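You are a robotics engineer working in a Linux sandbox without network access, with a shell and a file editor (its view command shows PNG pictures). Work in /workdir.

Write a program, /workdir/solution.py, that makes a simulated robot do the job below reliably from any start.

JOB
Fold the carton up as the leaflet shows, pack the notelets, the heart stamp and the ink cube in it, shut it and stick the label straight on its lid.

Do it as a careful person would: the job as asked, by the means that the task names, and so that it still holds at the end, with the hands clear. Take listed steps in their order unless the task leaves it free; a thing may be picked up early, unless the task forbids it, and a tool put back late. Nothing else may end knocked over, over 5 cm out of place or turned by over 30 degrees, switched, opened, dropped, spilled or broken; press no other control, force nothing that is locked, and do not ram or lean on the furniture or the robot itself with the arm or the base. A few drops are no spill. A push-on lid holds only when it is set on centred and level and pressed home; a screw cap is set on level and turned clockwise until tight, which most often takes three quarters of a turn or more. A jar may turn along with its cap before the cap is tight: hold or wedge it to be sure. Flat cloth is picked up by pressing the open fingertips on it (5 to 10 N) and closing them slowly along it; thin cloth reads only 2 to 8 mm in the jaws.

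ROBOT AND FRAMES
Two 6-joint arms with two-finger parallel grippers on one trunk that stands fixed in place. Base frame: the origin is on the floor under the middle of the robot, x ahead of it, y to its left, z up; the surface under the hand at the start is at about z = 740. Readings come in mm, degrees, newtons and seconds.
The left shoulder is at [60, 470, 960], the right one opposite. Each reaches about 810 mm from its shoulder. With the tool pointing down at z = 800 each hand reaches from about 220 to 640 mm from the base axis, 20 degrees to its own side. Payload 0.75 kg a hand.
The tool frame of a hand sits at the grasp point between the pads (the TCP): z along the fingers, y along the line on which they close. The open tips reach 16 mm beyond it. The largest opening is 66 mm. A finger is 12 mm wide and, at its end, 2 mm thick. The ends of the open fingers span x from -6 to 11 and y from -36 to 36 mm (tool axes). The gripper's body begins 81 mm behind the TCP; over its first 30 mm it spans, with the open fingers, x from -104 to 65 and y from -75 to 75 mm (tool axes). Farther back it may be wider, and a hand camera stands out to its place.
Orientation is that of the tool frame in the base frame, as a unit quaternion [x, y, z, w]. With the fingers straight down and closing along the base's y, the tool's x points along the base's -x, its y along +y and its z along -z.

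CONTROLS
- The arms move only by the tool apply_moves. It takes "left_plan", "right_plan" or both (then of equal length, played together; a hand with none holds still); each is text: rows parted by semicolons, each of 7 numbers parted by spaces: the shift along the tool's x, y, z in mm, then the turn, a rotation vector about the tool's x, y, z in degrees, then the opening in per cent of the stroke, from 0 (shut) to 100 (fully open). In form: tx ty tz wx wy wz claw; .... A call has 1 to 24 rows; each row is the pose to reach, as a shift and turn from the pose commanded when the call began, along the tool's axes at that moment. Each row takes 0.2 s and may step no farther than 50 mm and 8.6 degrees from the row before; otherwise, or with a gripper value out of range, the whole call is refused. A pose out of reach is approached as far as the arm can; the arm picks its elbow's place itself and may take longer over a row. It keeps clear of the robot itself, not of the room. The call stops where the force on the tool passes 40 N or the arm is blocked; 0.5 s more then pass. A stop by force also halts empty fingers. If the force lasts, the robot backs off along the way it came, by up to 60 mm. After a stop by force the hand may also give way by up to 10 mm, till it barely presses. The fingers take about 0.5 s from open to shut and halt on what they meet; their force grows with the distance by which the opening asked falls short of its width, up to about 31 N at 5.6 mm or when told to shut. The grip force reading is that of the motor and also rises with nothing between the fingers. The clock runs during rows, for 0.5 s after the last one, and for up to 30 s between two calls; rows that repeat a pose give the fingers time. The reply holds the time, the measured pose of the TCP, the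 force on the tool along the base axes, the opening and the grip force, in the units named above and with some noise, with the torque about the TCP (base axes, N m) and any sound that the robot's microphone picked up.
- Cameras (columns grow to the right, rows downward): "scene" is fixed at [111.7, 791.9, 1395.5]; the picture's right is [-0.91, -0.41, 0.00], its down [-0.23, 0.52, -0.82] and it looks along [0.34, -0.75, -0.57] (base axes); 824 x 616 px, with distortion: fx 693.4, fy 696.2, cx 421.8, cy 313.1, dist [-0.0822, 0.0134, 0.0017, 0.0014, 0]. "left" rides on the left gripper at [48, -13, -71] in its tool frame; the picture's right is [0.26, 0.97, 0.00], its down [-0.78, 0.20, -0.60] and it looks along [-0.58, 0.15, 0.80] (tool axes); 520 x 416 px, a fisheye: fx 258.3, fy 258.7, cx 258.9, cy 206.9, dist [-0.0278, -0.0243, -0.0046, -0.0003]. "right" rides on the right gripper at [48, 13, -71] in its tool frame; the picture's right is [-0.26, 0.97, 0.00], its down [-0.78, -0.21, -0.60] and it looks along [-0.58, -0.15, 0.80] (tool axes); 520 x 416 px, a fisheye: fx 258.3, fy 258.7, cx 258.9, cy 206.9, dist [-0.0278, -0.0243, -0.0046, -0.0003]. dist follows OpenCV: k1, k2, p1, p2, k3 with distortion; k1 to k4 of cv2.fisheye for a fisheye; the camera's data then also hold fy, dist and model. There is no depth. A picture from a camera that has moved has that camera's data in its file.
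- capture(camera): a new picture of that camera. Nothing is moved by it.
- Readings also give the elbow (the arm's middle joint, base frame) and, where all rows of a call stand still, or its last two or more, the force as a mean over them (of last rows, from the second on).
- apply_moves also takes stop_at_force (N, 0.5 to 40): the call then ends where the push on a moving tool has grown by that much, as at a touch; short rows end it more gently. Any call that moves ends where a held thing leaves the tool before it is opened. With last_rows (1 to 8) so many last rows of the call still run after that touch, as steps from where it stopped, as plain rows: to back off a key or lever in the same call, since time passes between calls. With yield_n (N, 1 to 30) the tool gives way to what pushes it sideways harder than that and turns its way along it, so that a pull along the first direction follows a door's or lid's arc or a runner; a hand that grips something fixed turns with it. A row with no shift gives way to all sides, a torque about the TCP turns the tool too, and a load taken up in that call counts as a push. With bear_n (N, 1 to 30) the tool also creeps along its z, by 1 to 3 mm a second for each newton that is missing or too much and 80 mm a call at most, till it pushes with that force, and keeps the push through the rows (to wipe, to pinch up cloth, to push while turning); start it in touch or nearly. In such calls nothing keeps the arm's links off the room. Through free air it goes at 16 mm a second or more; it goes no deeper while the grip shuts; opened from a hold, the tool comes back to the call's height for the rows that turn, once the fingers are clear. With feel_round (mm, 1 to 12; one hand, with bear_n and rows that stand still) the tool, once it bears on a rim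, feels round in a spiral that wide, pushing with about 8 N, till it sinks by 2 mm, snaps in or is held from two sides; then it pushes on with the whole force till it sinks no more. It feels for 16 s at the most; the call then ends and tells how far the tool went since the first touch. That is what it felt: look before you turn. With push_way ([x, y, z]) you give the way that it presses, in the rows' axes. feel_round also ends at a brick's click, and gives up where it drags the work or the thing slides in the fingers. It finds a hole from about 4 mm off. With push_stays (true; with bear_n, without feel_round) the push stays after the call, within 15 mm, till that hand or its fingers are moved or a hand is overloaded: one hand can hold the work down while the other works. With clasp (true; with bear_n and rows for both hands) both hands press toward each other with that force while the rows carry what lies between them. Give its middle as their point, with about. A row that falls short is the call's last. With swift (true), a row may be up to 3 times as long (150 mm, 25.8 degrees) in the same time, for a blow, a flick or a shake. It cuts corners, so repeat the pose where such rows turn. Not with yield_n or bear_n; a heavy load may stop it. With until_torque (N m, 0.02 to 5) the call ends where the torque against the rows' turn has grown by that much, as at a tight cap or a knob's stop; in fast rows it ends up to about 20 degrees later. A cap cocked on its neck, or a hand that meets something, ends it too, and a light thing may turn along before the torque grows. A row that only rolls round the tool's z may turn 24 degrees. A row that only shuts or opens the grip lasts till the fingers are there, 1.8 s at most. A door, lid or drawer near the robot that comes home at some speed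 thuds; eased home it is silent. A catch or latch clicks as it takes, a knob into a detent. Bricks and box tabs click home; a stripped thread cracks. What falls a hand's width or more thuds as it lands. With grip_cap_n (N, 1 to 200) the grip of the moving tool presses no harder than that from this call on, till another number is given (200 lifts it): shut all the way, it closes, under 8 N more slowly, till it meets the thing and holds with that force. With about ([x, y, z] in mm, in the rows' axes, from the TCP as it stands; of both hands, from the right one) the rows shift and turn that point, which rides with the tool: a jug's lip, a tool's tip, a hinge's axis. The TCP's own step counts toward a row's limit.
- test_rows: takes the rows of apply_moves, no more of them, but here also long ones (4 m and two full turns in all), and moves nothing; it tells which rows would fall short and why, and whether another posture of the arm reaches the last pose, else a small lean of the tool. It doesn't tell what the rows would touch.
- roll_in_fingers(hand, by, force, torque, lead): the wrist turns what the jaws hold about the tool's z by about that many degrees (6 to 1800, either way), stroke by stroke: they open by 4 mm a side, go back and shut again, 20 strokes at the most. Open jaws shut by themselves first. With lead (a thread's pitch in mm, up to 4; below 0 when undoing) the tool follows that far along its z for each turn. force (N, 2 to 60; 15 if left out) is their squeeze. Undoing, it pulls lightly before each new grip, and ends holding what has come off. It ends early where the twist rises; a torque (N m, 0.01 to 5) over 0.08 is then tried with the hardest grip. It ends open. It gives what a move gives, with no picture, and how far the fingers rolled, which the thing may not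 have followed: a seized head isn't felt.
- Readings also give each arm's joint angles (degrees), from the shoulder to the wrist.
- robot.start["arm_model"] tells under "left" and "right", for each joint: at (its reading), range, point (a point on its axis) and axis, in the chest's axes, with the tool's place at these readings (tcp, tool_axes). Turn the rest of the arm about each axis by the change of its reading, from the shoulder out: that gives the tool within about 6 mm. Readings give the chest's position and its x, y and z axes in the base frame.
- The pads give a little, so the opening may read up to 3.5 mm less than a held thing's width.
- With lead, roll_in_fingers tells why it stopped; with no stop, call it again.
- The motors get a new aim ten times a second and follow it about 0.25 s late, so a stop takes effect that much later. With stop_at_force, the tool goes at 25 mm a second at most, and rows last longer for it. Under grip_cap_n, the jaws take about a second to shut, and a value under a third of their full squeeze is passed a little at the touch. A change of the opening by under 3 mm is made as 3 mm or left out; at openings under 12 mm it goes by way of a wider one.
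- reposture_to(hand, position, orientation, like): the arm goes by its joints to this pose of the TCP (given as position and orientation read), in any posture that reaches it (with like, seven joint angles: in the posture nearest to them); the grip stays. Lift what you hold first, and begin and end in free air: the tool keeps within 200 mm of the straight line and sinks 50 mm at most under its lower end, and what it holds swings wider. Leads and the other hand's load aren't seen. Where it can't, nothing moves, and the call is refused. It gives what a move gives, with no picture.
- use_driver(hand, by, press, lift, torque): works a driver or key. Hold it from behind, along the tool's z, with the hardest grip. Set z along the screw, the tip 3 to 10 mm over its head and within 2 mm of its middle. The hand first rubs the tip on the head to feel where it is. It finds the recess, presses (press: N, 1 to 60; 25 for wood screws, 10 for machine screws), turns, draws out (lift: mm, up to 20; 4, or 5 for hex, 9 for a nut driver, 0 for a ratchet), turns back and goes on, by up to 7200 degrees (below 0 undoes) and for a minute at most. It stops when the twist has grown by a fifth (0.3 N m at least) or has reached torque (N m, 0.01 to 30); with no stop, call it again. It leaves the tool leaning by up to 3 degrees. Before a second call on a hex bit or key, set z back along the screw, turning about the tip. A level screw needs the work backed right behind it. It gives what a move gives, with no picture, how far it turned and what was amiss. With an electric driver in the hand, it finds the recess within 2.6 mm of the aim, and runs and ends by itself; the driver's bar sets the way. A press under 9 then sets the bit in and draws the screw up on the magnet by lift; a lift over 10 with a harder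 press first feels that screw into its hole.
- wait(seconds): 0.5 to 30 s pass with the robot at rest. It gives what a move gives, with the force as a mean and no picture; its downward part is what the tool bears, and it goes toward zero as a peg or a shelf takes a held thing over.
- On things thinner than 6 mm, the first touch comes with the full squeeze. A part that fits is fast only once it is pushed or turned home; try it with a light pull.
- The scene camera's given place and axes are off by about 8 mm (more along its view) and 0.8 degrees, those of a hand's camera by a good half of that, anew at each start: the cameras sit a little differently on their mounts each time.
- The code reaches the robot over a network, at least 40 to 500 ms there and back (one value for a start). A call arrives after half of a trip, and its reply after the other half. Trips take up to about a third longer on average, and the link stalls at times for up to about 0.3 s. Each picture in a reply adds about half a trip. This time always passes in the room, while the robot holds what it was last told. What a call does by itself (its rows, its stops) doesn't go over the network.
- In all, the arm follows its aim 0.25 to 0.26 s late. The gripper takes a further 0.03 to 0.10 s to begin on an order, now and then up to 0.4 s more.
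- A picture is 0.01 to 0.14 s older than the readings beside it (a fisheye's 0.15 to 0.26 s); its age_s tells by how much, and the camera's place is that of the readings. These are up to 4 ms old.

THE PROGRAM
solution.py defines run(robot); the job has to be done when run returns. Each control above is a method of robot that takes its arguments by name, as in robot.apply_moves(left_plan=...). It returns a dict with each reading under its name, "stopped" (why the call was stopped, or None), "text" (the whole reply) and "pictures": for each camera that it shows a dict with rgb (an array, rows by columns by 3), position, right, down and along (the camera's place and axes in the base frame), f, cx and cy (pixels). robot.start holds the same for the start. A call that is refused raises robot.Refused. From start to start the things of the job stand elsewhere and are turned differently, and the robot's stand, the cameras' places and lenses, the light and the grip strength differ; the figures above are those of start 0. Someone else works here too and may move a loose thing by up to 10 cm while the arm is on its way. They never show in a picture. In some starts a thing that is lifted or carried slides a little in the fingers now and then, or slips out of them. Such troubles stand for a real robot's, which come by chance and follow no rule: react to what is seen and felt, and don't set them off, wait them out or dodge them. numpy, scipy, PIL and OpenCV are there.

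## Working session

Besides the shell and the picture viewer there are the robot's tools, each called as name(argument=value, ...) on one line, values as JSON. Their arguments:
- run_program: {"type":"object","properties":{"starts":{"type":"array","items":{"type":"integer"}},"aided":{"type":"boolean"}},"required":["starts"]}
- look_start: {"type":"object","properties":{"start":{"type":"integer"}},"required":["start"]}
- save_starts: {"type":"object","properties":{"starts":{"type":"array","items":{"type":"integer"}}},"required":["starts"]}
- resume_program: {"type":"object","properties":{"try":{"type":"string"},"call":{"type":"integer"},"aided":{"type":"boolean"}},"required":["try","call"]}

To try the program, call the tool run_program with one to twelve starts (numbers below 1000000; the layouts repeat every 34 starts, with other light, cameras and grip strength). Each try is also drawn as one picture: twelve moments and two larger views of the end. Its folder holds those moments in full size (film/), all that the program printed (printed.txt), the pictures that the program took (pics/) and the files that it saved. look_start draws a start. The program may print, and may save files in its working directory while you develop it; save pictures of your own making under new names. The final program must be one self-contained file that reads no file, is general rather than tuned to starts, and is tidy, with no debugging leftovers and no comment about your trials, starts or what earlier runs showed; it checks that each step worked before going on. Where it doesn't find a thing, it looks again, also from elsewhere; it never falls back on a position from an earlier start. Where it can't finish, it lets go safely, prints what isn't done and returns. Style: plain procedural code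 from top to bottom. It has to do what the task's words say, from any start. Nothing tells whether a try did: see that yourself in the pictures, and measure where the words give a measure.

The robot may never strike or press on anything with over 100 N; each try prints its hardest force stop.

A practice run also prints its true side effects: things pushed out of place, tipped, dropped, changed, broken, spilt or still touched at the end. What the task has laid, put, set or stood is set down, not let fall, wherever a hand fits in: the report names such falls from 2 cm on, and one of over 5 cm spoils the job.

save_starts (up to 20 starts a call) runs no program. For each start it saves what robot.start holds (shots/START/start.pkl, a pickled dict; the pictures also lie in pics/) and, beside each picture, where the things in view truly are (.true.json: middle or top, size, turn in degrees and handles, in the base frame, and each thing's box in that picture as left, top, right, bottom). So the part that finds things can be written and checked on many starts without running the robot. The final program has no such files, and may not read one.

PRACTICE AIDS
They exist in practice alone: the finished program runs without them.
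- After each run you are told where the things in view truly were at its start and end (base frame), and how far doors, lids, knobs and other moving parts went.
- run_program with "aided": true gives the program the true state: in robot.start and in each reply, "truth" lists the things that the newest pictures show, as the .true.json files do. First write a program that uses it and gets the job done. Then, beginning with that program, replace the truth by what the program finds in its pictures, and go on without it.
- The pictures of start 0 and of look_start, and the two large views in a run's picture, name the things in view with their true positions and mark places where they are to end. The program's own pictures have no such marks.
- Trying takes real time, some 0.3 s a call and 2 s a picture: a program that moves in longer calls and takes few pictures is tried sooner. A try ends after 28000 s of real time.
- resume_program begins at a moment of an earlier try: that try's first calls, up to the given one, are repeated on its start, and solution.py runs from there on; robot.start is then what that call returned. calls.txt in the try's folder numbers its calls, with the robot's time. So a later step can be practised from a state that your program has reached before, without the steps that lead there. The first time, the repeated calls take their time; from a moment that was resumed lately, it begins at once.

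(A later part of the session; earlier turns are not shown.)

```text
Trouble: stopped in row 4 (left hand): the force on the tool passed its limit at 40 N (the readings are from after the stop); the commanded pose is now the measured one
Trouble: stopped in row 4 (left hand): the force on the tool passed its limit at 40 N (the readings are from after the stop); the commanded pose is now the measured one
Not done: rolling in the left side; rolling in the right side; folding the right wing; folding the left wing; folding the tuck; packing the notelets; packing the heart stamp; packing the ink cube; shutting the lid; sticking the label on; pressing the label down

start 234: the program ran to its end; ended at 1830 s after 969 calls; force stops 3, the hardest at 40 N; side effects: none; picture: runs/083_start234/film.png
truly, at the start (base frame, mm): carton middle [259.0, 106.0, 741.0], turned -78.0 degrees; notelets middle [563.0, -322.0, 755.0], turned 78.0 degrees; carton inside top [263.0, 107.0, 742.0], turned -78.0 degrees; heart stamp middle [479.0, -287.0, 757.0], turned 67.0 degrees; ink cube middle [398.0, -280.0, 755.0], turned 80.0 degrees; label middle [345.0, 430.0, 815.0], turned -100.0 degrees; carton back wall middle [328.0, 121.0, 741.0], turned to -0.0 degrees (shut 90.0, open 0.0); carton right inner wall middle [292.0, -45.0, 741.0], turned to -0.0 degrees (shut 90.0, open 0.0); carton lid middle [397.0, 136.0, 741.0], turned to -0.0 degrees (shut 90.0, open 0.0); carton left back ear middle [307.0, 212.0, 741.0], turned to 0.0 degrees (shut 90.0, open 0.0); carton right wall top middle [286.0, -19.0, 741.0], turned to -0.0 degrees (shut 90.0, open 0.0); carton left lid wing middle [379.0, 220.0, 741.0], turned to 0.0 degrees (shut 90.0, open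 0.0); carton right back ear middle [346.0, 30.0, 741.0], turned to 0.0 degrees (shut 90.0, open 0.0); carton right lid wing middle [416.0, 53.0, 741.0], turned to 0.0 degrees (shut 90.0, open 0.0); carton left outer wall middle [237.0, 205.0, 741.0], turned to -0.0 degrees (shut 90.0, open 0.0); carton right outer wall middle [281.0, 8.0, 741.0], turned to -0.0 degrees (shut 90.0, open 0.0)
truly, at the end (base frame, mm): carton middle [387.0, -1.0, 741.0], turned -127.0 degrees; notelets middle [563.0, -322.0, 755.0], turned 78.0 degrees; carton inside top [390.0, -3.0, 742.0], turned -127.0 degrees; heart stamp middle [479.0, -287.0, 757.0], turned 67.0 degrees; ink cube middle [398.0, -280.0, 755.0], turned 80.0 degrees; label middle [345.0, 430.0, 815.0], turned -100.0 degrees; label feeder middle [393.0, 421.0, 777.0], turned -100.0 degrees; carton right lid wing middle [392.0, -110.0, 832.0], turned to 21.3 degrees (shut 90.0, open 0.0); carton tuck flap middle [478.0, -69.0, 881.0], turned to -0.1 degrees (shut 90.0, open 0.0); carton right inner wall middle [309.0, -105.0, 798.0], turned to 12.4 degrees (shut 90.0, open 0.0); gift box parts board middle [481.0, -298.0, 743.0], turned 74.0 degrees; carton right wall top middle [318.0, -92.0, 777.0], turned to -0.1 degrees (shut 90.0, open 0.0); carton left inner wall middle [442.0, 72.0, 793.0], turned to 80.9 degrees (shut 90.0, open 0.0); carton left wall top middle [454.0, 89.0, 779.0], turned to 24.4 degrees (shut 90.0, open 0.0); carton lid middle [446.0, -46.0, 827.0], turned to -34.5 degrees (shut 90.0, open 0.0); carton left front ear middle [410.0, 77.0, 766.0], turned to 81.5 degrees (shut 90.0, open 0.0)
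truly, parts that move: carton back wall turns from 90 (shut) to 0 (open) degrees: -0 at the start, -0 to 97.3 on the way, 88 at the end; carton right inner wall turns from 90 (shut) to 0 (open) degrees: -0 at the start, -0 to 39.6 on the way, 12.4 at the end; carton lid turns from 90 (shut) to 0 (open) degrees: -0 at the start, -74.5 to 7 on the way, -34.5 at the end; carton left back ear turns from 90 (shut) to 0 (open) degrees: 0 at the start, -73 to 148 on the way, 86.7 at the end; carton right wall top turns from 90 (shut) to 0 (open) degrees: -0 at the start, -2.9 to 13.3 on the way, -0.1 at the end; carton left lid wing turns from 90 (shut) to 0 (open) degrees: 0 at the start, -16 to 27 on the way, 26.3 at the end; carton right back ear turns from 90 (shut) to 0 (open) degrees: 0 at the start, -73 to 147.9 on the way, 85.5 at the end; carton right lid wing turns from 90 (shut) to 0 (open) degrees: 0 at the start, 0 to 28.8 on the way, 21.3 at the end
Trouble: stopped in row 15 (left hand): the force on the tool passed its limit at 40 N (the readings are from after the stop); the commanded pose is now the measured one
Trouble: stopped in row 3 (left hand): the force on the tool passed its limit at 40 N (the readings are from after the stop); the commanded pose is now the measured one
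Trouble: stopped in row 3 (left hand): the force on the tool passed its limit at 40 N (the readings are from after the stop); the commanded pose is now the measured one
Trouble: the left inner wall does not click home
Trouble: the left inner wall does not click home
Not done: rolling in the left side; rolling in the right side; folding the right wing; folding the left wing; folding the tuck; packing the notelets; packing the heart stamp; packing the ink cube; shutting the lid; sticking the label on; pressing the label down

start 235: the program ran to its end; ended at 1612 s after 815 calls; force stops 0; side effects: none; picture: runs/083_start235/film.png
truly, at the start (base frame, mm): carton middle [363.0, 65.0, 741.0], turned -106.0 degrees; notelets middle [319.0, -191.0, 756.0], turned -67.0 degrees; carton inside top [367.0, 64.0, 742.0], turned -106.0 degrees; heart stamp middle [408.0, -171.0, 758.0], turned -78.0 degrees; ink cube middle [479.0, -131.0, 757.0], turned -65.0 degrees; label middle [402.0, 399.0, 815.0], turned -60.0 degrees; carton left inner wall middle [405.0, 215.0, 741.0], turned to -0.0 degrees (shut 90.0, open 0.0); carton left wall top middle [397.0, 189.0, 741.0], turned to -0.0 degrees (shut 90.0, open 0.0); carton left outer wall middle [390.0, 163.0, 741.0], turned to -0.0 degrees (shut 90.0, open 0.0); carton left front ear middle [321.0, 173.0, 741.0], turned to -0.0 degrees (shut 90.0, open 0.0); carton left back ear middle [455.0, 136.0, 741.0], turned to 0.0 degrees (shut 90.0, open 0.0); label feeder middle [443.0, 423.0, 777.0], turned -60.0 degrees; carton front wall middle [295.0, 84.0, 741.0], turned to -0.0 degrees (shut 90.0, open 0.0); carton left lid wing middle [523.0, 110.0, 741.0], turned to -0.0 degrees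 (shut 90.0, open 0.0); carton right inner wall middle [322.0, -84.0, 741.0], turned to -0.0 degrees (shut 90.0, open 0.0); carton back wall middle [432.0, 46.0, 741.0], turned to 0.0 degrees (shut 90.0, open 0.0)
truly, at the end (base frame, mm): carton inside top [391.0, 74.0, 742.0], turned -76.0 degrees; label middle [395.0, 59.0, 790.0], turned -75.0 degrees; carton left wall top middle [369.0, 145.0, 791.0], turned to 86.6 degrees (shut 90.0, open 0.0); label feeder middle [443.0, 423.0, 777.0], turned -60.0 degrees; carton left outer wall middle [369.0, 147.0, 766.0], turned to 89.5 degrees (shut 90.0, open 0.0); carton left inner wall middle [370.0, 142.0, 767.0], turned to 92.6 degrees (shut 90.0, open 0.0); gift box parts board middle [400.0, -163.0, 743.0], turned -71.0 degrees; carton lid middle [388.0, 73.0, 789.0], turned to 91.5 degrees (shut 90.0, open 0.0); carton back wall middle [432.0, 85.0, 766.0], turned to 91.2 degrees (shut 90.0, open 0.0); carton front wall middle [343.0, 62.0, 766.0], turned to 89.3 degrees (shut 90.0, open 0.0); carton tuck flap middle [345.0, 62.0, 765.0], turned to 88.0 degrees (shut 90.0, open 0.0); carton right wall top middle [406.0, 2.0, 791.0], turned to 90.7 degrees (shut 90.0, open 0.0); carton right lid wing middle [404.0, 8.0, 771.0], turned to 88.8 degrees (shut 90.0, open 0.0); carton right inner wall middle [405.0, 5.0, 767.0], turned to 88.5 degrees (shut 90.0, open 0.0); carton right outer wall middle [406.0, 0.0, 766.0], turned to 89.4 degrees (shut 90.0, open 0.0)
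truly, parts that move: carton left inner wall turns from 90 (shut) to 0 (open) degrees: -0 at the start, -0 to 108.3 on the way, 92.6 at the end; carton left wall top turns from 90 (shut) to 0 (open) degrees: -0 at the start, -3.3 to 89.8 on the way, 86.6 at the end; carton left outer wall turns from 90 (shut) to 0 (open) degrees: -0 at the start, -8.6 to 90.4 on the way, 89.5 at the end; carton left front ear turns from 90 (shut) to 0 (open) degrees: -0 at the start, -26.4 to 144.4 on the way, 89.4 at the end; carton left back ear turns from 90 (shut) to 0 (open) degrees: 0 at the start, -47 to 148 on the way, 89.4 at the end; carton front wall turns from 90 (shut) to 0 (open) degrees: -0 at the start, -1.1 to 151.8 on the way, 89.3 at the end; carton left lid wing turns from 90 (shut) to 0 (open) degrees: -0 at the start, -20.2 to 145.7 on the way, 88.8 at the end; carton right inner wall turns from 90 (shut) to 0 (open) degrees: -0 at the start, -0.1 to 105.9 on the way, 88.5 at the end

start 236: the program ran to its end; ended at 1504 s after 759 calls; force stops 0; side effects: none; picture: runs/083_start236/film.png
truly, at the start (base frame, mm): carton middle [341.0, 63.0, 741.0], turned -100.0 degrees; notelets middle [334.0, -409.0, 755.0], turned -51.0 degrees; carton inside top [345.0, 63.0, 742.0], turned -100.0 degrees; heart stamp middle [414.0, -365.0, 757.0], turned -62.0 degrees; ink cube middle [470.0, -307.0, 755.0], turned -49.0 degrees; label middle [363.0, 347.0, 815.0], turned -97.0 degrees; gift box parts board middle [404.0, -360.0, 743.0], turned -55.0 degrees; carton left outer wall middle [359.0, 163.0, 741.0], turned to -0.0 degrees (shut 90.0, open 0.0); carton front wall middle [272.0, 76.0, 741.0], turned to 0.0 degrees (shut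 90.0, open 0.0); carton left front ear middle [289.0, 167.0, 741.0], turned to -0.0 degrees (shut 90.0, open 0.0); carton back wall middle [411.0, 51.0, 741.0], turned to -0.0 degrees (shut 90.0, open 0.0); carton left wall top middle [364.0, 190.0, 741.0], turned to -0.0 degrees (shut 90.0, open 0.0); carton left back ear middle [426.0, 143.0, 741.0], turned to 0.0 degrees (shut 90.0, open 0.0); carton left inner wall middle [368.0, 216.0, 741.0], turned to -0.0 degrees (shut 90.0, open 0.0); carton right outer wall middle [323.0, -36.0, 741.0], turned to -0.0 degrees (shut 90.0, open 0.0); carton right front ear middle [256.0, -16.0, 741.0], turned to -0.0 degrees (shut 90.0, open 0.0)
truly, at the end (base frame, mm): carton inside top [391.0, 33.0, 742.0], turned -107.0 degrees; label middle [383.0, 14.0, 790.0], turned -106.0 degrees; label feeder middle [411.0, 341.0, 777.0], turned -97.0 degrees; gift box parts board middle [404.0, -360.0, 743.0], turned -55.0 degrees; carton left wall top middle [408.0, 105.0, 791.0], turned to 86.3 degrees (shut 90.0, open 0.0); carton left outer wall middle [409.0, 108.0, 766.0], turned to 89.5 degrees (shut 90.0, open 0.0); carton left lid wing middle [406.0, 100.0, 771.0], turned to 88.8 degrees (shut 90.0, open 0.0); carton left inner wall middle [407.0, 103.0, 767.0], turned to 92.8 degrees (shut 90.0, open 0.0); carton right wall top middle [366.0, -36.0, 791.0], turned to 88.6 degrees (shut 90.0, open 0.0); carton lid middle [387.0, 35.0, 789.0], turned to 91.4 degrees (shut 90.0, open 0.0); carton front wall middle [343.0, 48.0, 766.0], turned to 89.3 degrees (shut 90.0, open 0.0); carton right outer wall middle [365.0, -38.0, 766.0], turned to 89.4 degrees (shut 90.0, open 0.0); carton right lid wing middle [368.0, -30.0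, 771.0], turned to 88.8 degrees (shut 90.0, open 0.0); carton right inner wall middle [367.0, -33.0, 767.0], turned to 90.6 degrees (shut 90.0, open 0.0); carton back wall middle [431.0, 22.0, 766.0], turned to 91.2 degrees (shut 90.0, open 0.0)
truly, parts that move: carton left outer wall turns from 90 (shut) to 0 (open) degrees: -0 at the start, -11.2 to 90.6 on the way, 89.5 at the end; carton front wall turns from 90 (shut) to 0 (open) degrees: 0 at the start, -1.6 to 157.4 on the way, 89.3 at the end; carton left front ear turns from 90 (shut) to 0 (open) degrees: -0 at the start, -42.6 to 143 on the way, 89.4 at the end; carton back wall turns from 90 (shut) to 0 (open) degrees: -0 at the start, -0 to 92.5 on the way, 91.2 at the end; carton left wall top turns from 90 (shut) to 0 (open) degrees: -0 at the start, -3 to 91.2 on the way, 86.3 at the end; carton left back ear turns from 90 (shut) to 0 (open) degrees: 0 at the start, -35.4 to 148.6 on the way, 89.4 at the end; carton left inner wall turns from 90 (shut) to 0 (open) degrees: -0 at the start, -0 to 113.7 on the way, 92.8 at the end; carton right outer wall turns from 90 (shut) to 0 (open) degrees: -0 at the start, -11.5 to 90.5 on the way, 89.4 at the end

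start 237: the program ran to its end; ended at 1481 s after 728 calls; force stops 0; side effects: none; picture: runs/083_start237/film.png
truly, at the start (base frame, mm): carton middle [330.0, -121.0, 741.0], turned -61.0 degrees; notelets middle [442.0, -373.0, 755.0], turned 110.0 degrees; carton inside top [334.0, -119.0, 742.0], turned -61.0 degrees; heart stamp middle [352.0, -387.0, 757.0], turned 99.0 degrees; ink cube middle [279.0, -423.0, 755.0], turned 112.0 degrees; label middle [300.0, 298.0, 815.0], turned -71.0 degrees; carton left outer wall middle [281.0, -32.0, 741.0], turned to -0.0 degrees (shut 90.0, open 0.0); carton left wall top middle [268.0, -9.0, 741.0], turned to -0.0 degrees (shut 90.0, open 0.0); carton left inner wall middle [255.0, 15.0, 741.0], turned to -0.0 degrees (shut 90.0, open 0.0); carton left back ear middle [346.0, -6.0, 741.0], turned to 0.0 degrees (shut 90.0, open 0.0); carton left front ear middle [224.0, -73.0, 741.0], turned to -0.0 degrees (shut 90.0, open 0.0); carton back wall middle [392.0, -86.0, 741.0], turned to -0.0 degrees (shut 90.0, open 0.0); carton front wall middle [268.0, -155.0, 741.0], turned to 0.0 degrees (shut 90.0, open 0.0); carton left lid wing middle [413.0, 23.0, 741.0], turned to 0.0 degrees (shut 90.0, open 0.0); carton lid middle [453.0, -52.0, 741.0], turned to -0.0 degrees (shut 90.0, open 0.0); carton right outer wall middle [379.0, -209.0, 741.0], turned to -0.0 degrees (shut 90.0, open 0.0)
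truly, at the end (base frame, mm): carton inside top [378.0, 53.0, 742.0], turned -73.0 degrees; label middle [382.0, 35.0, 790.0], turned -72.0 degrees; label feeder middle [345.0, 314.0, 777.0], turned -71.0 degrees; gift box parts board middle [360.0, -395.0, 743.0], turned 106.0 degrees; carton left wall top middle [353.0, 122.0, 791.0], turned to 87.3 degrees (shut 90.0, open 0.0); carton left outer wall middle [352.0, 124.0, 766.0], turned to 89.5 degrees (shut 90.0, open 0.0); carton left lid wing middle [354.0, 116.0, 771.0], turned to 88.8 degrees (shut 90.0, open 0.0); carton left inner wall middle [354.0, 119.0, 767.0], turned to 91.9 degrees (shut 90.0, open 0.0); carton lid middle [375.0, 52.0, 789.0], turned to 91.3 degrees (shut 90.0, open 0.0); carton back wall middle [418.0, 65.0, 766.0], turned to 91.2 degrees (shut 90.0, open 0.0); carton right wall top middle [396.0, -19.0, 791.0], turned to 91.4 degrees (shut 90.0, open 0.0); carton tuck flap middle [332.0, 38.0, 765.0], turned to 88.2 degrees (shut 90.0, open 0.0); carton front wall middle [330.0, 38.0, 766.0], turned to 89.3 degrees (shut 90.0, open 0.0); carton right outer wall middle [397.0, -21.0, 766.0], turned to 89.5 degrees (shut 90.0, open 0.0); carton right lid wing middle [394.0, -13.0, 771.0], turned to 88.8 degrees (shut 90.0, open 0.0); carton right inner wall middle [395.0, -16.0, 767.0], turned to 87.7 degrees (shut 90.0, open 0.0)
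truly, parts that move: carton left outer wall turns from 90 (shut) to 0 (open) degrees: -0 at the start, -12 to 90.5 on the way, 89.5 at the end; carton left wall top turns from 90 (shut) to 0 (open) degrees: -0 at the start, -3.5 to 92.5 on the way, 87.3 at the end; carton left inner wall turns from 90 (shut) to 0 (open) degrees: -0 at the start, -0 to 108.7 on the way, 91.9 at the end; carton left back ear turns from 90 (shut) to 0 (open) degrees: 0 at the start, -67.4 to 147.6 on the way, 89.4 at the end; carton left front ear turns from 90 (shut) to 0 (open) degrees: -0 at the start, -36.8 to 139.5 on the way, 89.4 at the end; carton back wall turns from 90 (shut) to 0 (open) degrees: -0 at the start, -0 to 98.5 on the way, 91.2 at the end; carton front wall turns from 90 (shut) to 0 (open) degrees: 0 at the start, -1.4 to 156 on the way, 89.3 at the end; carton left lid wing turns from 90 (shut) to 0 (open) degrees: 0 at the start, 0 to 145.1 on the way, 88.8 at the end

start 238: the program ran to its end; ended at 1334 s after 775 calls; force stops 1, the hardest at 40 N; side effects: none; picture: runs/083_start238/film.png
truly, at the start (base frame, mm): carton middle [304.0, 48.0, 741.0], turned -75.0 degrees; notelets middle [573.0, -256.0, 755.0], turned 103.0 degrees; carton inside top [308.0, 49.0, 742.0], turned -75.0 degrees; heart stamp middle [483.0, -260.0, 757.0], turned 92.0 degrees; ink cube middle [406.0, -288.0, 755.0], turned 105.0 degrees; label middle [405.0, 385.0, 815.0], turned -53.0 degrees; carton left back ear middle [346.0, 156.0, 741.0], turned to 0.0 degrees (shut 90.0, open 0.0); carton left outer wall middle [277.0, 146.0, 741.0], turned to -0.0 degrees (shut 90.0, open 0.0); carton back wall middle [372.0, 67.0, 741.0],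 turned to -0.0 degrees (shut 90.0, open 0.0); carton left wall top middle [270.0, 172.0, 741.0], turned to -0.0 degrees (shut 90.0, open 0.0); carton left lid wing middle [418.0, 169.0, 741.0], turned to 0.0 degrees (shut 90.0, open 0.0); carton left inner wall middle [263.0, 198.0, 741.0], turned to -0.0 degrees (shut 90.0, open 0.0); carton lid middle [440.0, 86.0, 741.0], turned to -0.0 degrees (shut 90.0, open 0.0); carton left front ear middle [212.0, 119.0, 741.0], turned to -0.0 degrees (shut 90.0, open 0.0); carton right inner wall middle [345.0, -101.0, 741.0], turned to -0.0 degrees (shut 90.0, open 0.0); carton front wall middle [236.0, 29.0, 741.0], turned to 0.0 degrees (shut 90.0, open 0.0)
truly, at the end (base frame, mm): carton inside top [386.0, 67.0, 742.0], turned -69.0 degrees; label middle [388.0, 46.0, 790.0], turned -69.0 degrees; label feeder middle [443.0, 414.0, 777.0], turned -53.0 degrees; carton left wall top middle [357.0, 134.0, 791.0], turned to 91.3 degrees (shut 90.0, open 0.0); carton left outer wall middle [356.0, 136.0, 766.0], turned to 89.5 degrees (shut 90.0, open 0.0); carton left lid wing middle [359.0, 129.0, 771.0], turned to 88.8 degrees (shut 90.0, open 0.0); carton left inner wall middle [358.0, 132.0, 767.0], turned to 87.9 degrees (shut 90.0, open 0.0); gift box parts board middle [489.0, -269.0, 743.0], turned 99.0 degrees; carton lid middle [383.0, 65.0, 789.0], turned to 91.4 degrees (shut 90.0, open 0.0); carton back wall middle [425.0, 81.0, 766.0], turned to 91.2 degrees (shut 90.0, open 0.0); carton tuck flap middle [341.0, 50.0, 765.0], turned to 88.1 degrees (shut 90.0, open 0.0); carton front wall middle [339.0, 49.0, 766.0], turned to 89.3 degrees (shut 90.0, open 0.0); carton right wall top middle [408.0, -4.0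, 791.0], turned to 87.9 degrees (shut 90.0, open 0.0); carton right lid wing middle [406.0, 2.0, 771.0], turned to 88.8 degrees (shut 90.0, open 0.0); carton right outer wall middle [409.0, -6.0, 766.0], turned to 89.5 degrees (shut 90.0, open 0.0); carton right inner wall middle [407.0, -1.0, 767.0], turned to 91.2 degrees (shut 90.0, open 0.0)
truly, parts that move: carton left back ear turns from 90 (shut) to 0 (open) degrees: 0 at the start, -62.9 to 147.4 on the way, 89.4 at the end; carton left outer wall turns from 90 (shut) to 0 (open) degrees: -0 at the start, -17.5 to 90.5 on the way, 89.5 at the end; carton back wall turns from 90 (shut) to 0 (open) degrees: -0 at the start, -0 to 93.2 on the way, 91.2 at the end; carton left wall top turns from 90 (shut) to 0 (open) degrees: -0 at the start, -3.8 to 91.4 on the way, 91.3 at the end; carton left lid wing turns from 90 (shut) to 0 (open) degrees: 0 at the start, -13.3 to 145.1 on the way, 88.8 at the end; carton left inner wall turns from 90 (shut) to 0 (open) degrees: -0 at the start, -0.1 to 107.4 on the way, 87.9 at the end; carton lid turns from 90 (shut) to 0 (open) degrees: -0 at the start, -71.1 to 91.5 on the way, 91.4 at the end; carton left front ear turns from 90 (shut) to 0 (open) degrees: -0 at the start, -48.3 to 139.4 on the way, 89.4 at the end
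Trouble: stopped in row 8 (right hand): the force on the tool passed its limit at 40 N (the readings are from after the stop); the commanded pose is now the measured one

start 239: the program ran to its end; ended at 1291 s after 734 calls; force stops 0; side effects: none; picture: runs/083_start239/film.png
truly, at the start (base frame, mm): carton middle [343.0, -11.0, 741.0], turned -101.0 degrees; notelets middle [610.0, -423.0, 755.0], turned 49.0 degrees; carton inside top [347.0, -12.0, 742.0], turned -101.0 degrees; heart stamp middle [553.0, -352.0, 757.0], turned 38.0 degrees; ink cube middle [486.0, -307.0, 755.0], turned 51.0 degrees; label middle [391.0, 385.0, 815.0], turned -68.0 degrees; carton left outer wall middle [363.0, 88.0, 741.0], turned to -0.0 degrees (shut 90.0, open 0.0); carton left wall top middle [368.0, 115.0, 741.0], turned to -0.0 degrees (shut 90.0, open 0.0); carton left front ear middle [293.0, 93.0, 741.0], turned to -0.0 degrees (shut 90.0, open 0.0); carton left inner wall middle [373.0, 141.0, 741.0], turned to -0.0 degrees (shut 90.0, open 0.0); carton left back ear middle [429.0, 67.0, 741.0], turned to 0.0 degrees (shut 90.0, open 0.0); carton front wall middle [274.0, 2.0, 741.0], turned to 0.0 degrees (shut 90.0, open 0.0); carton back wall middle [413.0, -25.0, 741.0], turned to -0.0 degrees (shut 90.0, open 0.0); carton left lid wing middle [499.0, 46.0, 741.0], turned to 0.0 degrees (shut 90.0, open 0.0); carton lid middle [482.0, -38.0, 741.0], turned to -0.0 degrees (shut 90.0, open 0.0); carton right front ear middle [258.0, -89.0, 741.0], turned to -0.0 degrees (shut 90.0, open 0.0)
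truly, at the end (base frame, mm): carton inside top [377.0, 31.0, 742.0], turned -65.0 degrees; label middle [383.0, 13.0, 790.0], turned -64.0 degrees; label feeder middle [435.0, 403.0, 777.0], turned -68.0 degrees; carton left wall top middle [342.0, 96.0, 791.0], turned to 88.5 degrees (shut 90.0, open 0.0); carton left outer wall middle [341.0, 98.0, 766.0], turned to 89.4 degrees (shut 90.0, open 0.0); carton left lid wing middle [344.0, 91.0, 771.0], turned to 88.8 degrees (shut 90.0, open 0.0); carton left inner wall middle [343.0, 94.0, 767.0], turned to 90.6 degrees (shut 90.0, open 0.0); gift box parts board middle [550.0, -363.0, 743.0], turned 45.0 degrees; carton right wall top middle [404.0, -38.0, 791.0], turned to 90.0 degrees (shut 90.0, open 0.0); carton lid middle [373.0, 29.0, 789.0], turned to 91.4 degrees (shut 90.0, open 0.0); carton back wall middle [414.0, 49.0, 766.0], turned to 91.2 degrees (shut 90.0, open 0.0); carton right outer wall middle [405.0, -40.0, 766.0], turned to 89.4 degrees (shut 90.0, open 0.0); carton right lid wing middle [402.0, -32.0, 771.0], turned to 88.8 degrees (shut 90.0, open 0.0); carton right inner wall middle [403.0, -35.0, 767.0], turned to 89.1 degrees (shut 90.0, open 0.0); carton tuck flap middle [333.0, 11.0, 765.0], turned to 88.1 degrees (shut 90.0, open 0.0); carton front wall middle [331.0, 10.0, 766.0], turned to 89.3 degrees (shut 90.0, open 0.0)
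truly, parts that move: carton left outer wall turns from 90 (shut) to 0 (open) degrees: -0 at the start, -11.2 to 90.5 on the way, 89.4 at the end; carton left wall top turns from 90 (shut) to 0 (open) degrees: -0 at the start, -2.9 to 94.7 on the way, 88.5 at the end; carton left front ear turns from 90 (shut) to 0 (open) degrees: -0 at the start, -44.3 to 139.8 on the way, 89.4 at the end; carton left inner wall turns from 90 (shut) to 0 (open) degrees: -0 at the start, -0 to 108.7 on the way, 90.6 at the end; carton left back ear turns from 90 (shut) to 0 (open) degrees: 0 at the start, -65.3 to 148 on the way, 89.4 at the end; carton front wall turns from 90 (shut) to 0 (open) degrees: 0 at the start, -0.8 to 158.3 on the way, 89.3 at the end; carton back wall turns from 90 (shut) to 0 (open) degrees: -0 at the start, -0 to 97.9 on the way, 91.2 at the end; carton left lid wing turns from 90 (shut) to 0 (open) degrees: 0 at the start, -14.7 to 144.9 on the way, 88.8 at the end
Trouble: the heart stamp is not where it was
```

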